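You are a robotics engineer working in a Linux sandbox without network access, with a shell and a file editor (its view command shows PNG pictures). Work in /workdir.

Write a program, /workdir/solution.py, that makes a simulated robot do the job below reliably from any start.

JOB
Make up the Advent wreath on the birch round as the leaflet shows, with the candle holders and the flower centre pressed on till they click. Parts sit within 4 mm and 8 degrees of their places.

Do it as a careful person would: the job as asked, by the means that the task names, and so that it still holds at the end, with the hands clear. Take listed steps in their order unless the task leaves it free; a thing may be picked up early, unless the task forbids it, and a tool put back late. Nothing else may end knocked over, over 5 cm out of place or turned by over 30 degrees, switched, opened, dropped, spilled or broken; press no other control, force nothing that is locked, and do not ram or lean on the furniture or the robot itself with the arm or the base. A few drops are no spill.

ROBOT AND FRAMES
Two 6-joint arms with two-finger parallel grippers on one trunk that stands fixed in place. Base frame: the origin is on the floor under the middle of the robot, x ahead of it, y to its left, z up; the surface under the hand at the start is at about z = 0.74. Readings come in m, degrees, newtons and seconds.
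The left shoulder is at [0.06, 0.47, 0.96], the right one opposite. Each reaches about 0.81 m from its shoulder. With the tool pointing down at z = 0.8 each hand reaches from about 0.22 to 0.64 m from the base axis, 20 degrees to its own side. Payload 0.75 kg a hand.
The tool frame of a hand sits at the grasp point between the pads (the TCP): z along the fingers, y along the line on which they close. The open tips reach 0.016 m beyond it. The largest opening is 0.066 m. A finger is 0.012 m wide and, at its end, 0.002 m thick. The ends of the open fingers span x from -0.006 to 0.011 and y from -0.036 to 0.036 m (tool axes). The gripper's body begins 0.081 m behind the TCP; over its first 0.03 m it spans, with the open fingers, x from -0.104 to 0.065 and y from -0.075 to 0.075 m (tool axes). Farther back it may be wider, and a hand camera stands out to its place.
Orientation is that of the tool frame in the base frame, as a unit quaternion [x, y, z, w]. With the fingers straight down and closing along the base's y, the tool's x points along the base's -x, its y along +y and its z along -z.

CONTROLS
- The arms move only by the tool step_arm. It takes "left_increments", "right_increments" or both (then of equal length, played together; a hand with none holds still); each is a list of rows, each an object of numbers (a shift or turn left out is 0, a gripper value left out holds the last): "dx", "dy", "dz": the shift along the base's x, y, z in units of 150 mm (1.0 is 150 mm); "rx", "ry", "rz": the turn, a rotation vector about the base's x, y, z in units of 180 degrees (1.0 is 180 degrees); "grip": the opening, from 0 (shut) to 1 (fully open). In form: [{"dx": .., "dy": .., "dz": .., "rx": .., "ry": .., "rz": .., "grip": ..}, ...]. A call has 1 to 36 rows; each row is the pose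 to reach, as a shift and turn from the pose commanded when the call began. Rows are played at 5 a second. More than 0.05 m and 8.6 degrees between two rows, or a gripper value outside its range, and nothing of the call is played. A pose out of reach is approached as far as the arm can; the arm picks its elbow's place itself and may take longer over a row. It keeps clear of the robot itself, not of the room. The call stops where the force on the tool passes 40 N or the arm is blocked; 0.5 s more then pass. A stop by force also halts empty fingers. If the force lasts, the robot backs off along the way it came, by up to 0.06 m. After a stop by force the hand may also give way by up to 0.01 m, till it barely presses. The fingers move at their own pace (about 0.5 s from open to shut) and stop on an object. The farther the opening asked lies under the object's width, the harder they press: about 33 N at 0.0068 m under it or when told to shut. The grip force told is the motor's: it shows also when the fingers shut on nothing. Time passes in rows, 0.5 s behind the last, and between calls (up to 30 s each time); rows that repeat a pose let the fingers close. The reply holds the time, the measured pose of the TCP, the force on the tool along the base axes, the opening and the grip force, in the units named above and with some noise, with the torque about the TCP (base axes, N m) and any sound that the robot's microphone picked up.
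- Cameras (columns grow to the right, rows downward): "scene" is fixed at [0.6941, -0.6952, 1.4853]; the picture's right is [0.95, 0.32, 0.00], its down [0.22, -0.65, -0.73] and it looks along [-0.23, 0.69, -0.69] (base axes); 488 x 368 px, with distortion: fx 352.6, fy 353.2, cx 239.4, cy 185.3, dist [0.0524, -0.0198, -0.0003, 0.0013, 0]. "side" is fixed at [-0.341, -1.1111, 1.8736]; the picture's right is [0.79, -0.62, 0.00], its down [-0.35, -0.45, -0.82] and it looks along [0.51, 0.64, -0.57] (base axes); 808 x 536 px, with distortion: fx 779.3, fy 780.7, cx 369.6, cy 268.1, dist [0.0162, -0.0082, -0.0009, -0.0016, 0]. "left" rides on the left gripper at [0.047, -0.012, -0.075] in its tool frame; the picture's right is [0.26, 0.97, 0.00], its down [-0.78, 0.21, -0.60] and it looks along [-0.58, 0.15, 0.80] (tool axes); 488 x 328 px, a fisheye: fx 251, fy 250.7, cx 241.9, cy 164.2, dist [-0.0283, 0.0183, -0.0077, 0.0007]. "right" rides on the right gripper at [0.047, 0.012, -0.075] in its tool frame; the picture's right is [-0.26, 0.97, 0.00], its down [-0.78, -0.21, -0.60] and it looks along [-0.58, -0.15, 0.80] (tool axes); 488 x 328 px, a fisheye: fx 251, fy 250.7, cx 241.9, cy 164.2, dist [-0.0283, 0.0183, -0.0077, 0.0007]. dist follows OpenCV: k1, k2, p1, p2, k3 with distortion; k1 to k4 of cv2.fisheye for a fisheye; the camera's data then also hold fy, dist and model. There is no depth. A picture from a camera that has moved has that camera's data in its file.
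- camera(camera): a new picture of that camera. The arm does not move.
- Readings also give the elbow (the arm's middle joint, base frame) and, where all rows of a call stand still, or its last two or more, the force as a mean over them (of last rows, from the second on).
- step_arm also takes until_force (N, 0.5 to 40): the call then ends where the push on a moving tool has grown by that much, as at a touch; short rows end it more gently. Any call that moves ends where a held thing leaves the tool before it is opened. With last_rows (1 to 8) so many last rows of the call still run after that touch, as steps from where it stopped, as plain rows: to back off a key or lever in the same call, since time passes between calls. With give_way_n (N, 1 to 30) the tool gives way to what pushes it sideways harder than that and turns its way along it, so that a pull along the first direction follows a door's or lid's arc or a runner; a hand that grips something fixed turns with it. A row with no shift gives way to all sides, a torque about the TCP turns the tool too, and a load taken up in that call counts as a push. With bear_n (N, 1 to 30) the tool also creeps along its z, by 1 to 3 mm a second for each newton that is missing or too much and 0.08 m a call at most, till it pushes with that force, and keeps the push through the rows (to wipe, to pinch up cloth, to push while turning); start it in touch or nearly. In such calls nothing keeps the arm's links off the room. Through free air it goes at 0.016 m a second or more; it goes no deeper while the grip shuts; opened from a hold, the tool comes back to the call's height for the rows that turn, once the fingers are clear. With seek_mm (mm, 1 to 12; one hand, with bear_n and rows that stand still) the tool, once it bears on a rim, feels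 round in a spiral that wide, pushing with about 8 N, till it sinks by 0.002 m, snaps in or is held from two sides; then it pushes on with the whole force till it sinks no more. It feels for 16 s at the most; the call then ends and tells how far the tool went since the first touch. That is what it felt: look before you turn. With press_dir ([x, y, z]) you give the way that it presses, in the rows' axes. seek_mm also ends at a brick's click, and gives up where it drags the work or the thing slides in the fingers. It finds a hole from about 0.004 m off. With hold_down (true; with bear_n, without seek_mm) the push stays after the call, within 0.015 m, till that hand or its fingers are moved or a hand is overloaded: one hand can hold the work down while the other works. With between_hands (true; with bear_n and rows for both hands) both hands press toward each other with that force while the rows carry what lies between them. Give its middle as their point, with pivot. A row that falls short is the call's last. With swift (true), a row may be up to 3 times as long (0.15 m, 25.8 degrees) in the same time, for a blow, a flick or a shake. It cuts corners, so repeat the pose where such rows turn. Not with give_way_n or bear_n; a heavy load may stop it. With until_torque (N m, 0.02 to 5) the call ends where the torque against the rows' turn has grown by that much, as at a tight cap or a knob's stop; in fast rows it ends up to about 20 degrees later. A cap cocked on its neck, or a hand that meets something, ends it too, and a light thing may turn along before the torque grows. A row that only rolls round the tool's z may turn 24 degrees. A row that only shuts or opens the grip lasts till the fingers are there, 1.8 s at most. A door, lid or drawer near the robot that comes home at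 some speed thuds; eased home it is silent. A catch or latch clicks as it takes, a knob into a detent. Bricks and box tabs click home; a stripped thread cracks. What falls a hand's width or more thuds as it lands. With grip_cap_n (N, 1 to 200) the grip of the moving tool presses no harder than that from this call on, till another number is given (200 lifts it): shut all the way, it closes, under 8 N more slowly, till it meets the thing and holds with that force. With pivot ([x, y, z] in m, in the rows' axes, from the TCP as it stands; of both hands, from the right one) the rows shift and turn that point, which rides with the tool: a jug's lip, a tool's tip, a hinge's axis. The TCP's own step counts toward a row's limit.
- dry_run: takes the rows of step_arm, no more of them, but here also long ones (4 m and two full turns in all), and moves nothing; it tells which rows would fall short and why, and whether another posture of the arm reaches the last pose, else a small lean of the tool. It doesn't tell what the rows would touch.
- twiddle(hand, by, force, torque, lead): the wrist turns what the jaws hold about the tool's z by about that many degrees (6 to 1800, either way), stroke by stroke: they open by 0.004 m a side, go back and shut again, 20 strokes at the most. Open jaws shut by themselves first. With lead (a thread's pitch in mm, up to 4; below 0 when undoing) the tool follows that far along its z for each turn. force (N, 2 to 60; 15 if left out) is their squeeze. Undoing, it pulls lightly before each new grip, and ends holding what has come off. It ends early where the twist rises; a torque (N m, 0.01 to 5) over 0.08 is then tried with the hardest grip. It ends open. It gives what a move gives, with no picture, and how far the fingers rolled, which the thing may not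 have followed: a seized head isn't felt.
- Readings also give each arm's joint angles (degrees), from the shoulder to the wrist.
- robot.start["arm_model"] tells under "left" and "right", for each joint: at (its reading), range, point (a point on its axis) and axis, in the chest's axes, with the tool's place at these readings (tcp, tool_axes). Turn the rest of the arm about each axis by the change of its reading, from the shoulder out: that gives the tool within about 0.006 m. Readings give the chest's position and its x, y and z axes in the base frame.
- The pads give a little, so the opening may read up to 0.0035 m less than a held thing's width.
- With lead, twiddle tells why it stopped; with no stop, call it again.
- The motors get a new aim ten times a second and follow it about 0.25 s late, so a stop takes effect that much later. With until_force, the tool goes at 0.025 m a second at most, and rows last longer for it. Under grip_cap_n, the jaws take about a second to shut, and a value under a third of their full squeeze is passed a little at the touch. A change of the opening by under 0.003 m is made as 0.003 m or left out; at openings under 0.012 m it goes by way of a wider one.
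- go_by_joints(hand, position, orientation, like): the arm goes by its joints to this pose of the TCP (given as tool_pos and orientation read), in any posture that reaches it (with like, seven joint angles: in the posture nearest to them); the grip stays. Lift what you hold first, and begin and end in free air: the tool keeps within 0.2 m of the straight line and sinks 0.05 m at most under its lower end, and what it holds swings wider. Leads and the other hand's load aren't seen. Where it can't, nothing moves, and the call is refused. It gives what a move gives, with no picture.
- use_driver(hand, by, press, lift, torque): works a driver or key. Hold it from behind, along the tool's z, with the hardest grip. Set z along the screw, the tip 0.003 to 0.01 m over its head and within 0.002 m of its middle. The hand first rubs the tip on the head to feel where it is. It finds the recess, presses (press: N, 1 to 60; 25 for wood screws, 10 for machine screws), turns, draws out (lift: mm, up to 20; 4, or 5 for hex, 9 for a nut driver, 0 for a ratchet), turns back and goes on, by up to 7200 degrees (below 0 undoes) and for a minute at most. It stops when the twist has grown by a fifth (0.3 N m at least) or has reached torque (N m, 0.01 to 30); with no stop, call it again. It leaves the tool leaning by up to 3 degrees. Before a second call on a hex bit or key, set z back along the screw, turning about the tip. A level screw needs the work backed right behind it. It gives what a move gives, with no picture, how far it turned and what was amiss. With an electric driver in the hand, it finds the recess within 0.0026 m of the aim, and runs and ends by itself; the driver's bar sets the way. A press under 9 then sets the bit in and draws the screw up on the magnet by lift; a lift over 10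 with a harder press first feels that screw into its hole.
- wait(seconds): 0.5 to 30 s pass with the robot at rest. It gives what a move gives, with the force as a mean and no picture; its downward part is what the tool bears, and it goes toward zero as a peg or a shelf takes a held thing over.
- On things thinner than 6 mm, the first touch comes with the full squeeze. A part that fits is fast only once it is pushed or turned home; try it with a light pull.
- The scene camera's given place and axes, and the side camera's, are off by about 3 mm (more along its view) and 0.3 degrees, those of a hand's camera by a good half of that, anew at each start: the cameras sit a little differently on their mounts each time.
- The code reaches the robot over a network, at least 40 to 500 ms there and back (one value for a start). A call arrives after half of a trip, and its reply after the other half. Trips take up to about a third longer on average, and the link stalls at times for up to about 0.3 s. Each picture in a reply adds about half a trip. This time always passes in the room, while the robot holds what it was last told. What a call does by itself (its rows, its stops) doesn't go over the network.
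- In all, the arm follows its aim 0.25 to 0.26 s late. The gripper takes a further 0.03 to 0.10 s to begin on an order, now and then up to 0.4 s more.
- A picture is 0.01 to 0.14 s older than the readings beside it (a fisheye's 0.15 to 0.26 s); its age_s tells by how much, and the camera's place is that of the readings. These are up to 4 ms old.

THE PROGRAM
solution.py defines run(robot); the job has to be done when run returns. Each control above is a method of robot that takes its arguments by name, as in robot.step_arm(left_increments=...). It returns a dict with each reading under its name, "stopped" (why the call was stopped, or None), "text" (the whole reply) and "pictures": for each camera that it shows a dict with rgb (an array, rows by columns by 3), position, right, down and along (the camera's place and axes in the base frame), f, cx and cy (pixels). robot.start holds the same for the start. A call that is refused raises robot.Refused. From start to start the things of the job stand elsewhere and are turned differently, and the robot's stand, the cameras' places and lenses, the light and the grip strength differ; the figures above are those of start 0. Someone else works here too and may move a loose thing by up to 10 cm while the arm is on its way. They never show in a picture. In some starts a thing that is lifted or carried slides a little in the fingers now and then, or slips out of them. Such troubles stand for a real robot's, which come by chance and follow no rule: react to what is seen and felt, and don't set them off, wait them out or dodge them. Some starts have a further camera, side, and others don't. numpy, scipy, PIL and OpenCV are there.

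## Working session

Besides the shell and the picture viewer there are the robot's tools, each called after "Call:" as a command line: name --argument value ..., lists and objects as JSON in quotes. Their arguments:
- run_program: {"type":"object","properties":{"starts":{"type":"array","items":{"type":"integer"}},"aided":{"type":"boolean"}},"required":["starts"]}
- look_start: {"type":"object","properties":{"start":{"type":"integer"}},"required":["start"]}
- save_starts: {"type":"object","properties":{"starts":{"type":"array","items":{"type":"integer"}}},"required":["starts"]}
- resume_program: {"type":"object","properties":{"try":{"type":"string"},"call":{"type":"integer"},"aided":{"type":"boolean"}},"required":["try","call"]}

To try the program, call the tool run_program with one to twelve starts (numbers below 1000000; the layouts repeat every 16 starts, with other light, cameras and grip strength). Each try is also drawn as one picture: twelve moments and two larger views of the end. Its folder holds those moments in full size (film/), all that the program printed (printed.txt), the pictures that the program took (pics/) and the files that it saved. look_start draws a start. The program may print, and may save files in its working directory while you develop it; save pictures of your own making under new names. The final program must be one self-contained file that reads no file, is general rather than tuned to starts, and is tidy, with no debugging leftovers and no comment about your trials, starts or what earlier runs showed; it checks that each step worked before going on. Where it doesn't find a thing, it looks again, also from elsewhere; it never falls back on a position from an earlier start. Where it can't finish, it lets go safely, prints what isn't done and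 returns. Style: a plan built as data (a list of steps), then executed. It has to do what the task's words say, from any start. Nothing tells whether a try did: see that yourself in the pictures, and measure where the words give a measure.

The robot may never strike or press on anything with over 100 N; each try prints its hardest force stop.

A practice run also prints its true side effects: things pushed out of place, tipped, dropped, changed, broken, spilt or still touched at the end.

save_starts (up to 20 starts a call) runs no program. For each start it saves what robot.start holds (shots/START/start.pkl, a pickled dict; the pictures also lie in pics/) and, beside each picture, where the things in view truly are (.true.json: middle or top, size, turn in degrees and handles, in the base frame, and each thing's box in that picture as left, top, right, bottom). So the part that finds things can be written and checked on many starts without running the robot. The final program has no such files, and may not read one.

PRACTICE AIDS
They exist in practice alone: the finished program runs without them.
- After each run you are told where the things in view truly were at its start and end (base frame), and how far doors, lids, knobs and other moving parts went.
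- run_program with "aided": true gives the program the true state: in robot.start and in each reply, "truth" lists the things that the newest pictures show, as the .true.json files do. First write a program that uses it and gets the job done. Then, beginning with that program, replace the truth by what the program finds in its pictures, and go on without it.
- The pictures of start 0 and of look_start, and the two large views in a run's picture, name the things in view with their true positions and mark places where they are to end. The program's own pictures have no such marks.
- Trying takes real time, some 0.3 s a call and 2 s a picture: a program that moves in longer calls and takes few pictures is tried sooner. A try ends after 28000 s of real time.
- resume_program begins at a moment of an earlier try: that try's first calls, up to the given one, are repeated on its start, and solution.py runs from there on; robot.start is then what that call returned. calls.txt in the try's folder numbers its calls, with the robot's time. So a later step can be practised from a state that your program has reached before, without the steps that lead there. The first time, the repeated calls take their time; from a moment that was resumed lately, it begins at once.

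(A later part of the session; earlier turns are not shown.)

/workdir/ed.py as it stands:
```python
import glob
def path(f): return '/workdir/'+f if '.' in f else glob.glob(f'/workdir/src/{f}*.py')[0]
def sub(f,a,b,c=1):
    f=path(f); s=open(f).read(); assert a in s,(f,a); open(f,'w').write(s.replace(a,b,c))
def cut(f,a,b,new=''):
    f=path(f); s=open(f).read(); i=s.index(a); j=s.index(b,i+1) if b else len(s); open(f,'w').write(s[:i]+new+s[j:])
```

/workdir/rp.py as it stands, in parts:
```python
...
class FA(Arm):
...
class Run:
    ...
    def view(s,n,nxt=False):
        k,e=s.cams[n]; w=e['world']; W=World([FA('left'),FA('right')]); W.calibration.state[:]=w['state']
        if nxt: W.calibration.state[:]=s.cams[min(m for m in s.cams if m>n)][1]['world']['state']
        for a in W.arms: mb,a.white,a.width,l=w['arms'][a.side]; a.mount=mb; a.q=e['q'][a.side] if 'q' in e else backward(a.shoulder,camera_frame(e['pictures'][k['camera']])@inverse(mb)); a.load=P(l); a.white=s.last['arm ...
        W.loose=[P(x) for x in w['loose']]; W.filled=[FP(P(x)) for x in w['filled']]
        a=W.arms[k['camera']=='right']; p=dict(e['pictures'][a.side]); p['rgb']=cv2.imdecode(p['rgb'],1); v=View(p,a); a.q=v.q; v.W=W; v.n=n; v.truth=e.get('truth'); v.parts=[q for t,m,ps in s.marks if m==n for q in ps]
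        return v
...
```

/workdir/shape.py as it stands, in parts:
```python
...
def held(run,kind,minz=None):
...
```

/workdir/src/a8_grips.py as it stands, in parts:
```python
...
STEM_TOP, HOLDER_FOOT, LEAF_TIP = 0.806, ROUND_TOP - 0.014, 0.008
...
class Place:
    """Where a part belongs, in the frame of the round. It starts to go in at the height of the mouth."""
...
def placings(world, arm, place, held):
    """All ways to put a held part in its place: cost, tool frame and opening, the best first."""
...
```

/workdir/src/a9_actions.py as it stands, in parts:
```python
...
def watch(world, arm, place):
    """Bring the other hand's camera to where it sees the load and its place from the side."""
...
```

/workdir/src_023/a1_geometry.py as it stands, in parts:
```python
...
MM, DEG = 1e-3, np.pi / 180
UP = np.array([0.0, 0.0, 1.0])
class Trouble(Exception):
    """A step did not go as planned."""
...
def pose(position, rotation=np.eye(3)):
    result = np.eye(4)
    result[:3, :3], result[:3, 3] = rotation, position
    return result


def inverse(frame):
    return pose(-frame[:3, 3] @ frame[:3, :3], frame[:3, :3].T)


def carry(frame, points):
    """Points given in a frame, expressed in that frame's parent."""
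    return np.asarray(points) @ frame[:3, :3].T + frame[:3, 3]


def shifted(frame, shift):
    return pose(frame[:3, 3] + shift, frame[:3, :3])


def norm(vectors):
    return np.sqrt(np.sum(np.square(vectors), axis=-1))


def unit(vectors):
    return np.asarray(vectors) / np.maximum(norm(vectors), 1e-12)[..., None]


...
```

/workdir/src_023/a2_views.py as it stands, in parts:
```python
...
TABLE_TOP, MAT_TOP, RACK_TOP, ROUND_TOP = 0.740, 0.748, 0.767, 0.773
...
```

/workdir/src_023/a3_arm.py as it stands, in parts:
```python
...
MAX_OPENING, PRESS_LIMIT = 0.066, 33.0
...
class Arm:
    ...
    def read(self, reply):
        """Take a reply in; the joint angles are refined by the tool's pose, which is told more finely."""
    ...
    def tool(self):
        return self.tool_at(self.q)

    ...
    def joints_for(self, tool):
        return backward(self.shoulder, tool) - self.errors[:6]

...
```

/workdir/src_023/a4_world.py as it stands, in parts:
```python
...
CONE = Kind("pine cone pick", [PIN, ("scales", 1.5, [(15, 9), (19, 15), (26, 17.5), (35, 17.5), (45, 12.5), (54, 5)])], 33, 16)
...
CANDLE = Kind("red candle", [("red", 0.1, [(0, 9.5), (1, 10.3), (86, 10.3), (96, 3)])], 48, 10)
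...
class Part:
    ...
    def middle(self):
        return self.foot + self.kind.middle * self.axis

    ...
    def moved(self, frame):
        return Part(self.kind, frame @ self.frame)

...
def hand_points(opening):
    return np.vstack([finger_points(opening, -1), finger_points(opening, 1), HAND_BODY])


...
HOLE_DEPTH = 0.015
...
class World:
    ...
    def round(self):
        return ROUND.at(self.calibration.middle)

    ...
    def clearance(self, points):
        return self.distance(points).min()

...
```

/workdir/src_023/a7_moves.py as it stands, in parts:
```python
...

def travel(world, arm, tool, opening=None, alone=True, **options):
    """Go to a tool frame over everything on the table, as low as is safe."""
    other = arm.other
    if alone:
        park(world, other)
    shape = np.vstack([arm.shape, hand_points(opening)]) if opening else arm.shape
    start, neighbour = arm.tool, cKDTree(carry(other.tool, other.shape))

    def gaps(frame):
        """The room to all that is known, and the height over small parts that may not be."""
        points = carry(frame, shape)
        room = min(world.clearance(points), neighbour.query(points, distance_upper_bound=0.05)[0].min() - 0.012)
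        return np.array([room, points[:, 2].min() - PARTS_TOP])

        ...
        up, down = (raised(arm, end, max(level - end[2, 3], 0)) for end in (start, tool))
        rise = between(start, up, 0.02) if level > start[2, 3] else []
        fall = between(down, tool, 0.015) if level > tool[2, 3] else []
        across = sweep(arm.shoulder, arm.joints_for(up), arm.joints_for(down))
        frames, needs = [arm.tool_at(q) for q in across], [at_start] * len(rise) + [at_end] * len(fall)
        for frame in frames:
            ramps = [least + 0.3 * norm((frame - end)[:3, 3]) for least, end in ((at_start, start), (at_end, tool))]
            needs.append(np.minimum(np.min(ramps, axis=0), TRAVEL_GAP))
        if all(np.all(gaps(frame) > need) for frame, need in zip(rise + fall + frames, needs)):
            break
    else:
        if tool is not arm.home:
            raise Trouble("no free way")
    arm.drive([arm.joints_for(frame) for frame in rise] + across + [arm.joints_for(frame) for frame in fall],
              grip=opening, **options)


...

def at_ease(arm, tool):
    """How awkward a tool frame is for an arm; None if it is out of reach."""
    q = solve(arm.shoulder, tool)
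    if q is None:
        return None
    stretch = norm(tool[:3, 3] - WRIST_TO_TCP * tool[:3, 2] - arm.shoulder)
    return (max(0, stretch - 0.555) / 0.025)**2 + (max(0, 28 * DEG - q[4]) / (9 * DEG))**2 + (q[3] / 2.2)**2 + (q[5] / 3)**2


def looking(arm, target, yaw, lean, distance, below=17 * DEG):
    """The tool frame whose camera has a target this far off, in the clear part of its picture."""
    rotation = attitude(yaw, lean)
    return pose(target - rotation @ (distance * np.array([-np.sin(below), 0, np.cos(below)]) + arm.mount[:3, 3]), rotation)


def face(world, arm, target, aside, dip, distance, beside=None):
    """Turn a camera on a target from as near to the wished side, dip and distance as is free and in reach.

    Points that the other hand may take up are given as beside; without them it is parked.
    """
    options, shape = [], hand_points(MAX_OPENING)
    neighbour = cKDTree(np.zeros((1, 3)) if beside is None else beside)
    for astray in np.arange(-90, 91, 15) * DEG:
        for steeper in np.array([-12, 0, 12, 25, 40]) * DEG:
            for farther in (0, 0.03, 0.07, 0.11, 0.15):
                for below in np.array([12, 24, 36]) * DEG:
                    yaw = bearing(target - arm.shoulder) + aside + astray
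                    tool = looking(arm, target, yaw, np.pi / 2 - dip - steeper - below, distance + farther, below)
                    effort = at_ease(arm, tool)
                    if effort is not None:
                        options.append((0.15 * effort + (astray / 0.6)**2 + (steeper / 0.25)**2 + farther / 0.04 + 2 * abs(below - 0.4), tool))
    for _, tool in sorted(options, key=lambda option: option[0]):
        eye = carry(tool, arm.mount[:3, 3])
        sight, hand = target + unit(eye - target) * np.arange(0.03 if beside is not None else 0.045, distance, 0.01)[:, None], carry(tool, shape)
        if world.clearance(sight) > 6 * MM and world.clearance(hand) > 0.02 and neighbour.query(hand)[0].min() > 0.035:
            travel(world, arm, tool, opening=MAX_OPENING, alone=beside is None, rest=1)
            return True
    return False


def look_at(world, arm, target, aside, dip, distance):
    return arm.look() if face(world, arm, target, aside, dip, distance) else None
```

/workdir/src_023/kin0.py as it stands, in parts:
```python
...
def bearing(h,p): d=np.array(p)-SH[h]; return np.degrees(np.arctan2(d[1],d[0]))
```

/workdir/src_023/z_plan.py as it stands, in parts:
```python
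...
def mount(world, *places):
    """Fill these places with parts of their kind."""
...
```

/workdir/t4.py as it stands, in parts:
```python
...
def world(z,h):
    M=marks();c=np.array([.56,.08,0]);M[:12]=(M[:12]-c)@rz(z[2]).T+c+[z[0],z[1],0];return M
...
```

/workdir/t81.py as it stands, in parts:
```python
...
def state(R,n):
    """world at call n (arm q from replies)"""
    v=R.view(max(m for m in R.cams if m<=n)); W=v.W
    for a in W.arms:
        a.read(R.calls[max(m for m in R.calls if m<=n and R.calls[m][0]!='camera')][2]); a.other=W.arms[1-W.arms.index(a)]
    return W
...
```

```bash
cd /workdir; python dl2.py 023_start64 935-1060 MOVE,TURN,TROUBLE,placed,laid,inspect,grip,pre-grasp| cut -c1-200; python dl2.py 023_start73 590-700 MOVE,TURN,TROUBLE,placed,laid,inspect,grip,search | cut -c1-200; for s in "65 515-560" "69 520-575" "74 530-575"; do set -- $s; python dl2.py 023_start$1 $2 "MOVE,TURN,TROUBLE,placed,laid,grip,in hand,blocked" | cut -c1-260; done
```

```text
936 inspect <[598.6 -104.1 752.2] tilt 1 az -128> 0.93 True
936 MOVE red candle 9 right 40.00 1.39
938 pre-grasp [1.2 1.7 -0.9 0.7 -0.4 0.2] (0.88 0.94)
947 grip 19.60
949 TROUBLE no free way
957 laid <[443.3 -236.1 756.1] tilt 84 az -60>
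967 inspect <[528. -104.4 752.3] tilt 1 az -120> 0.84 True
967 MOVE red candle 9 right 40.00 1.51
970 pre-grasp [3.7 0. -0.4 -1. -0.2 0.2] (0.82 0.93)
975 grip 19.70
997 placed [-0.9 -0.4 -0.3 2.1 -0.7 2.] [0.73, 0.61] False <[557.9 0.7 778.7] tilt 2 az -108>
1002 inspect <[668.1 -104.5 751.6] tilt 0 az -148> 0.93 True
1002 MOVE red candle 3 right 45.00 1.59
1004 pre-grasp [3.1 0.8 -0.6 0. -0.6 0.1] (0.91 0.87)
1010 grip 19.70
1033 placed [0.8 -0.5 -0.8 0.3 0.3 0.7] [0.75, 0.58] False <[405.3 137.5 778.2] tilt 0 az -51>
1039 inspect <[444.8 -235. 757.9] tilt 90 az -60> 0.50 False
1041 inspect <[444.4 -234.6 757.9] tilt 90 az -60> 0.51 False
1044 inspect <[444. -234.8 758.5] tilt 90 az -60> 0.53 False
1047 inspect <[444.2 -235.1 758.3] tilt 90 az -60> 0.50 False
1049 inspect <[443.9 -235.2 758.1] tilt 90 az -60> 0.54 False
1049 TURN <[443.9 -235.2 758.1] tilt 90 az -60> right -90.00 1.65
1051 pre-grasp [-0.5 -1.2 -1. 0.2 0.1 0.6] (0.90 0.97)
1056 grip 19.70

590 inspect <[728.8 450.2 739.7] tilt 34 az -158> 0.86 False
592 inspect <[731.8 444. 741.8] tilt 38 az -178> 0.88 False
595 inspect <[732.1 443.6 741.5] tilt 38 az -178> 0.87 False
597 inspect <[732.1 443.6 741.5] tilt 38 az -178> 0.85 False
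597 MOVE pine cone pick 4 left 0.00 6.26
605 grip 37.10
608 TROUBLE no free way
615 laid <[360.3 264.2 741.3] tilt 55 az -120>
624 inspect <[359.1 216. 743.4] tilt 52 az 145> 0.17 False
627 inspect <[346.9 216.3 739.] tilt 35 az 115> 0.13 False
627 TROUBLE lost sight of the pine cone pick
640 search 3 [0]
644 inspect <[355.7 246.1 767.7] tilt 109 az -125> 0.78 False
647 inspect <[351.9 246.2 771.9] tilt 118 az -118> 1.12 True
647 TURN <[351.9 246.2 771.9] tilt 118 az -118> left 110.00 1.23
654 grip 36.40
660 laid <[317.9 168.5 762.3] tilt 100 az -120>
666 inspect <[318.5 169.8 761.6] tilt 96 az -120> 0.91 True
666 MOVE pine cone pick 4 left 55.00 4.35
675 grip 37.10

525 MOVE pine cone pick 1 left 35.00 4.04
533 grip 36.50 540:[-4.4 -2.7 19.5] t4
540 TROUBLE no way to set the pine cone pick in as it is held
550 laid <[317.4 147.5 754.] tilt 81 az -117>

523 MOVE pine cone pick 7 left 25.00 2.39
531 grip 35.50 537:[-1.9 0.5 15.1] t2 blocked@541 546:[-2. 0.6 13.2] t2 553:[8. -3.4 -5.4] t15 blocked@553
554 TROUBLE no way to set the pine cone pick in as it is held
562 laid <[294.7 213.2 741.2] tilt 56 az -91>
571 MOVE pine cone pick 1 left 60.00 7.35

536 grip 35.70 543:[-1.5 0.1 13.5] t0 553:[0.9 0.5 -0.7] t6 blocked@553
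554 TROUBLE no way to set the pine cone pick in as it is held
564 laid <[288.2 109.9 762.5] tilt 97 az 62>
575 MOVE pine cone pick 1 left 55.00 6.66
```

```bash
cd /workdir; cat > t98.py <<'E'
"""why no free way"""
from t81 import *
import sys
for run,n,kind,hole in (('023_start64',949,CANDLE,9),('023_start73',608,CONE,4)):
    R=Run(run); m=min(c for c in R.cams if c>n); W=state(R,n); v=R.view(m)
    arm=W.arms[kind is CANDLE]; pre=R.view(max(c for c in R.cams if c<n))
    seen=[ps for t,k,ps in R.marks if t=='inspect' and k<n][-1][0]
    # load as at the grasp
    k=max(c for c in R.calls if c<n and R.calls[c][0]=='step_arm' and R.calls[c][1].get(arm.side+'_increments',[{}])[0].get('grip')==0)
    arm.read(R.calls[k-1][2]); held=seen.moved(inverse(arm.tool)); arm.read(R.calls[n][2]); arm.load=held.moved(pose([0,-held.middle[1],0]))
    W.loose=[p for p in W.loose if norm(p.middle-seen.middle)>.01]
    place=Place(kind,hole,*( (HOLDER_FOOT+.02,HOLDER_FOOT+.037) if kind is CANDLE else (ROUND_TOP-HOLE_DEPTH,ROUND_TOP)))
    print(run,[ (c,R.calls[c][0],[x for x in R.calls[c][1] if 'incr' in x]) for c in range(n-2,n+1)])
    for a in W.arms: print(a.side,a.tool[:3,3]/MM,a.tool[:3,2].round(2).tolist(),a.q/DEG,a.parked)
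    opts=placings(W,arm,place,arm.load); print(len(opts),[round(o[0],1) for o in opts[:5]])
    import pickle; 
    def drive(self,path,**k): self.q=path[-1]; print('   drive',self.side,len(path))
    FA.drive=drive
    o=opts[0][1]; tool=shifted(o,(place.mouth-place.foot+.022)*UP)
    try:
        if norm(arm.tool[:3,3]-tool[:3,3])>.05: travel(W,arm,tool); print('travel ok')
        watch(W,arm,place); print('watch ok')
    except Trouble as t:
        import traceback; print(traceback.format_exc()[-500:])
E
python t98.py 2>&1 | cut -c1-220
```

```text
023_start64 [(947, 'step_arm', ['right_increments']), (948, 'step_arm', ['right_increments']), (949, 'step_arm', ['right_increments'])]
left [ 355.1  501.4 1005.5] [0.19, 0.01, -0.98] [  6.5 -17.5  29.4  -1.5  67.    5.5] True
right [558.5  -3.1 894.2] [0.38, 0.51, -0.77] [ 38.2  48.2 -35.9  18.4  41.  -23. ] False
9 [np.float64(0.0), np.float64(0.1), np.float64(0.1), np.float64(0.4), np.float64(0.4)]
Traceback (most recent call last):
  File "/workdir/t98.py", line 22, in <module>
    watch(W,arm,place); print('watch ok')
    ~~~~~^^^^^^^^^^^^^
  File "<string>", line 258, in watch
  File "<string>", line 89, in face
  File "<string>", line 44, in travel
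rp.Trouble: no free way

023_start73 [(606, 'step_arm', ['left_increments']), (607, 'step_arm', ['left_increments']), (608, 'step_arm', ['left_increments'])]
left [380.4  86.6 832. ] [-0.0, 0.0, -1.0] [-51.   37.7 -12.2   1.5  64.5  20.2] False
right [ 354.8 -501.1 1006.3] [0.19, -0.01, -0.98] [ -6.7 -18.1  30.    0.4  68.4  -8.4] True
33 [np.float64(0.7), np.float64(0.7), np.float64(0.8), np.float64(0.9), np.float64(1.0)]
Traceback (most recent call last):
  File "/workdir/t98.py", line 22, in <module>
    watch(W,arm,place); print('watch ok')
    ~~~~~^^^^^^^^^^^^^
  File "<string>", line 258, in watch
  File "<string>", line 89, in face
  File "<string>", line 44, in travel
rp.Trouble: no free way
```

```bash
cd /workdir; cat > p8.py <<'E'
from ed import *
cut('a7','def travel(','    shape = np.vstack([arm.shape','''def route(world, arm, tool, opening=None):
    """Joint angles along a way to a tool frame over everything on the table, as low as is safe; and whether it is free."""
    other = arm.other
''')
cut('a7','''        if all(np.all(gaps(frame) > need)''','def at_ease(','''        if free := all(np.all(gaps(frame) > need) for frame, need in zip(rise + fall + frames, needs)):
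            break
    return [arm.joints_for(frame) for frame in rise] + across + [arm.joints_for(frame) for frame in fall], free


def park(world, arm):
    if not arm.parked:
        arm.drive(route(world, arm, arm.home)[0])


def travel(world, arm, tool, opening=None, **options):
    """Go to a tool frame, with the other arm out of the way."""
    park(world, arm.other)
    path, free = route(world, arm, tool, opening)
    if not free:
        raise Trouble("no free way")
    arm.drive(path, grip=opening, **options)


''')
cut('a7','''    options, shape = [], hand_points(MAX_OPENING)''','def look_at(','''    if beside is None:
        park(world, arm.other)
    options, shape = [], hand_points(MAX_OPENING)
    neighbour = cKDTree(np.zeros((1, 3)) if beside is None else beside)
    for astray, steeper, farther, below in product(np.arange(-90, 91, 15) * DEG, np.array([-12, 0, 12, 25, 40]) * DEG,
                                                   (0, 0.03, 0.07, 0.11, 0.15), np.array([12, 24, 36]) * DEG):
        yaw = bearing(target - arm.shoulder) + aside + astray
        tool = looking(arm, target, yaw, np.pi / 2 - dip - steeper - below, distance + farther, below)
        effort = at_ease(arm, tool)
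        if effort is not None:
            options.append((0.15 * effort + (astray / 0.6)**2 + (steeper / 0.25)**2 + farther / 0.04 + 2 * abs(below - 0.4), tool))

    def unobstructed(tool):
        hand, eye = carry(tool, shape), carry(tool, arm.mount[:3, 3])
        sight = target + unit(eye - target) * np.arange(0.045 if beside is None else 0.03, distance, 0.01)[:, None]
        return world.clearance(sight) > 6 * MM and world.clearance(hand) > 0.02 and neighbour.query(hand)[0].min() > 0.035

    for tool in islice(filter(unobstructed, (tool for _, tool in sorted(options, key=lambda option: option[0]))), 30):
        path, free = route(world, arm, tool, MAX_OPENING)
        if free:
            arm.drive(path, grip=MAX_OPENING, rest=1)
            return True
    return False


''')
E
PYTHONPATH=. python p8.py; sed -i "s/watch(W,arm,place); print('watch ok')/import time; t0=time.time(); watch(W,arm,place); print('watch ok %.1fs'%(time.time()-t0), arm.other.tool[:3,3]\/MM, cKDTree(carry(arm.tool,arm.shape)).query(carry(arm.other.tool,arm.other.shape))[0].min())/" t98.py; python t98.py 2>&1 | cut -c1-220; grep -n "alone" src/a*.py src/z*.py; sed -n 125,290p src/a2_views.py
```

```text
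023_start64 [(947, 'step_arm', ['right_increments']), (948, 'step_arm', ['right_increments']), (949, 'step_arm', ['right_increments'])]
left [ 355.1  501.4 1005.5] [0.19, 0.01, -0.98] [  6.5 -17.5  29.4  -1.5  67.    5.5] True
right [558.5  -3.1 894.2] [0.38, 0.51, -0.77] [ 38.2  48.2 -35.9  18.4  41.  -23. ] False
9 [np.float64(0.0), np.float64(0.1), np.float64(0.1), np.float64(0.4), np.float64(0.4)]
   drive left 25
watch ok 0.5s [489.1 110.  877.5] 0.08222327427330972
023_start73 [(606, 'step_arm', ['left_increments']), (607, 'step_arm', ['left_increments']), (608, 'step_arm', ['left_increments'])]
left [380.4  86.6 832. ] [-0.0, 0.0, -1.0] [-51.   37.7 -12.2   1.5  64.5  20.2] False
right [ 354.8 -501.1 1006.3] [0.19, -0.01, -0.98] [ -6.7 -18.1  30.    0.4  68.4  -8.4] True
33 [np.float64(0.7), np.float64(0.7), np.float64(0.8), np.float64(0.9), np.float64(1.0)]
   drive right 27
watch ok 0.5s [305.3 -17.5 854.1] 0.06052825014042385
    for label in range(1, count):
        x, y, w, h, area = boxes[label]
        cut = min(x, y) < 4 or x + w > grey.shape[1] - 4 or y + h > grey.shape[0] - 4
        if cut or not max(3, 0.45 * w * h) <= area <= 1200:
            continue
        window = np.s_[y - 4:y + h + 4, x - 4:x + w + 4]
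        spot = (labels[window] == label).astype(np.uint8)
        inner = cv2.dilate(spot, np.ones((3, 3), np.uint8))
        ring = (cv2.dilate(spot, disc(7)) > 0) & (inner == 0)
        wood = np.median(grey[window][ring])
        red, green, blue = np.median(view.rgb[window][ring], axis=0)
        if grey[window][ring].min() < 0.62 * wood or grey[window].min() > 0.58 * wood:
            continue
        weight = np.clip(0.9 - grey[window] / wood, 0, 0.45) / 0.45 * inner
        if red > 1.1 * blue and green > 0.6 * red and weight.sum() > 1:
            rows, columns = np.mgrid[window]
            dots.append([np.average(columns, weights=weight), np.average(rows, weights=weight), weight.sum()])
    return np.array(dots).reshape(-1, 3)


def pair_up(found, expected, limit):
    """Indices of the found and expected points that are each other's nearest."""
    if not len(found) or not len(expected):
        return np.zeros((2, 0), int)
    apart = norm(found[:, None] - expected[None])
    pairs = [(i, j) for i, j in enumerate(apart.argmin(1)) if apart[i, j] < limit and apart[:, j].argmin() == i]
    return np.array(pairs, int).reshape(-1, 2).T


# ------------------------------------------------------------- calibration

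TABLE_TOP, MAT_TOP, RACK_TOP, ROUND_TOP = 0.740, 0.748, 0.767, 0.773
RACK_ROWS = (0.19, 0.26, 0.33, -0.19)
RACK_HOLES = np.array([(x, y, RACK_TOP) for y in RACK_ROWS for x in (-0.105, -0.035, 0.035, 0.105)])
CANDLE_SLOTS = range(24, 28)
HOLE_RING = 0.103
HOLE_ANGLES = (45 + 30 * np.arange(12)) * DEG
ARM_DOUBT = np.r_[np.array([1.5, 0.6, 0.6, 4, 1.2, 2.5]) * DEG, [2 * MM] * 3, [0.25 * DEG] * 3]
DOT_NOISE = 0.35


def flat_frame(x, y, yaw):
    return pose([x, y, 0], rot_z(yaw))


def holes_of(x, y, yaw):
    """The round's twelve holes, anticlockwise; every third takes a holder."""
    return np.array([x, y, ROUND_TOP]) + HOLE_RING * heading(HOLE_ANGLES + yaw)


def find_round(view):
    """The round's place in one view and its dots by hole, without prior knowledge."""
    dots = find_dots(view)
    flat = view.on_level(dots[:, :2], ROUND_TOP) @ [1, 1j, 0]
    ring = HOLE_RING * np.exp(1j * HOLE_ANGLES)
    guesses = []
    for a in flat:
        for b in flat:
            scale = (b - a) / (ring[1] - ring[0])
            if 0.7 < abs(scale) < 1.4:
                miss = np.abs(flat[:, None] - (a + scale * (ring - ring[0]))).min(0)
                guesses.append((np.exp(-(miss / 0.015)**2).sum(), a - scale * ring[0], scale))
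    best = None
    for _, middle, scale in sorted(guesses, key=lambda guess: -guess[0])[:8]:
        spot = np.array([middle.real, middle.imag, np.angle(scale)])
        holes, bent = holes_of(*spot), np.zeros(6)

        def seen(change):
            return view.project(holes, pose(view.eye + change[:3], turn(change[3:]) @ view.frame[:3, :3]))

        i, j = pair_up(np.c_[flat.real, flat.imag], (middle + scale * ring).view(float).reshape(-1, 2), 0.018)
        for limit in (6, 3, 1.5):
            if len(i) >= 4:
                bent = least_squares(lambda c: np.r_[(seen(c)[j] - dots[i, :2]).ravel(), c[:3] / 0.04, c[3:] / 0.1],
                                     bent, loss="soft_l1").x
                i, j = pair_up(dots[:, :2], seen(bent), limit)
        if len(i) >= 6 and norm(bent[3:]) < 12 * DEG and (best is None or len(i) > len(best[1])):
            best = spot, i, j
    if best is None:
        return None
    spot, i, j = best
    reach = holes_of(*spot)[j] - view.eye
    size = dots[i, 2] * norm(reach)**3 / -reach[:, 2]
    first = int(np.argmax([size[j % 3 == k].mean() if np.any(j % 3 == k) else 0 for k in range(3)]))
    yaw = wrap(spot[2] + first * 30 * DEG, 90 * DEG)
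    j = (j + round((spot[2] - yaw) / (30 * DEG))) % 12
    return np.r_[spot[:2], yaw], dots[i, :2], j


class Calibration:
    """One estimate of both arms' errors and of the place and turn of the round and of the mat."""

    def __init__(self, arms):
        self.state = np.zeros(30)
        self.cover = np.diag(np.r_[ARM_DOUBT, ARM_DOUBT, np.ones(6)]**2)
        self.spot, self.mat = self.state[24:27], self.state[27:]
        self.slots = {arm.side: slice(12 * k, 12 * k + 12) for k, arm in enumerate(arms)}
        for arm in arms:
            arm.errors = self.state[self.slots[arm.side]]

    @property
    def middle(self):
        return np.r_[self.spot[:2], ROUND_TOP]

    def holes(self, state=None):
        """The twelve holes of the round, then those of the racks."""
        state = self.state if state is None else state
        return np.vstack([holes_of(*state[24:27]), carry(flat_frame(*state[27:]), RACK_HOLES)])

    def predict(self, state, sightings):
        holes = self.holes(state)
        return np.concatenate([view.project(holes[j], view.frame_for(state[self.slots[view.arm.side]])).ravel()
                               for view, _, j in sightings])

    def learn(self, sightings):
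        """Take (view, pixels, holes) sightings in, if they agree with each other."""
        sightings = [sighting for sighting in sightings if len(sighting[2])]
        if not sightings:
            return False
        seen = np.concatenate([pixels.ravel() for _, pixels, _ in sightings])
        state, known = self.state.copy(), np.linalg.inv(self.cover)
        for tolerance in (30, 10, 3, 1.5, 1, 1):
            miss = seen - self.predict(state, sightings)
            slope = jacobian(lambda s: self.predict(s, sightings), state)
            weighted = slope.T / (1 + (miss / tolerance)**2) / DOT_NOISE**2
            cover = np.linalg.inv(known + weighted @ slope)
            state = state + cover @ (weighted @ miss - known @ (state - self.state))
        self.miss = np.percentile(np.abs(miss), 70)
        if self.miss < 1.5:
            self.state[:], self.cover = state, cover
        return self.miss < 1.5

    def sighting(self, view, holes, slack):
        """The dots of a view that lie about where these holes are expected."""
        holes = np.array(list(holes), int)
        dots, expected = find_dots(view), self.holes()[holes]
        room = cv2.distanceTransform(view.clear.astype(np.uint8), cv2.DIST_L2, 3)
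        dots = dots[room[dots[:, 1].astype(int), dots[:, 0].astype(int)] > 1 + 0.6 * np.sqrt(dots[:, 2]), :2]
        found = view.on_level(dots, expected[0, 2] if len(holes) else ROUND_TOP)
        i, j = pair_up(found, expected, 3 * slack + 3 * MM)
        if len(i):
            moves = found[i] - expected[j]
            agreed = norm(moves - np.median(moves, axis=0)) < 3 * MM + slack
            i, j = i[agreed], j[agreed]
        return view, dots[i], holes[j]

    def follow(self, sightings, slack):
        """Refresh the place of the round, which may have slid, and place the views anew."""
        self.cover[24:27, 24:27] += np.diag([slack, slack, slack / HOLE_RING / 2])**2
        agreed = self.learn(sightings)
        for view, _, _ in sightings:
            view.place()
        return agreed

    @contextmanager
    def supple(self):
        """For a while, let the arms' errors give way to what is seen in their present postures."""
        errors, cover = self.state[:24].copy(), self.cover.copy()
        self.cover[:24, :24] += np.diag(np.tile(np.r_[[0.2 * DEG] * 6, np.zeros(6)], 2)**2)
        try:
            yield
        finally:
            self.state[:24], self.cover = errors, cover
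```

```bash
cd /workdir && ls && cat build.sh && ./build.sh && wc -l solution.py && python -m py_compile solution.py && grep -n "debug" solution.py | head; python -m pyflakes solution.py 2>&1 | head
```

```text
__pycache__
build.sh
cal.pkl
common.py
dl.py
dl2.py
dots.py
e7cal.pkl
ed.py
lib.py
lib2.py
mount.pkl
o1.txt
o2.txt
p1.py
p2.py
p3.py
p4.py
p5.py
p6.py
p7.py
p8.py
pics
plant.py
rp.py
runs
sc.py
shape.py
shots
sim.py
solution.py
sp.py
src
src_016
src_019
src_020
src_023
src_old
src_pre17
st.py
start0
t1.py
t10.py
t11.py
t12.py
t13.py
t14.py
t15.py
t16.py
t17.py
t18.py
t19.py
t2.py
t20.py
t21.py
t22.py
t23.py
t24.py
t25.py
t26.py
t27.py
t28.py
t29.py
t3.py
t30.py
t31.py
t32.py
t33.py
t34.py
t35.py
t36.py
t37.py
t38.py
t39.py
t4.py
t40.py
t41.py
t42.py
t43.py
t44.py
t45.py
t46.py
t47.py
t48.py
t49.py
t5.py
t50.py
t51.py
t52.py
t53.py
t54.py
t55.py
t56.py
t57.py
t58.py
t59.py
t6.py
t60.py
t61.py
t62.py
t63.py
t64.py
t65.py
t66.py
t67.py
t68.py
t69.py
t7.py
t70.py
t71.py
t72.py
t73.py
t74.py
t75.py
t76.py
t77.py
t78.py
t79.py
t8.py
t80.py
t81.py
t82.py
t83.py
t84.py
t85.py
t86.py
t87.py
t88.py
t89.py
t9.py
t90.py
t91.py
t92.py
t93.py
t94.py
t95.py
t96.py
t97.py
t98.py
v
#!/bin/bash
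# build.sh dev [eN] : everything + recorder (+ experiment) ; build.sh : final (debug lines stripped)
cd /workdir
if [ -n "$1" ]; then cat src/a*.py src/z*.py src/dev.py ${2:+src/$2.py} > solution.py; else cat src/a*.py src/z*.py | grep -v '^ *debug(' > solution.py; fi
python -m py_compile solution.py && wc -l solution.py
2107 solution.py
2107 solution.py
python3.13: No module named pyflakes
```

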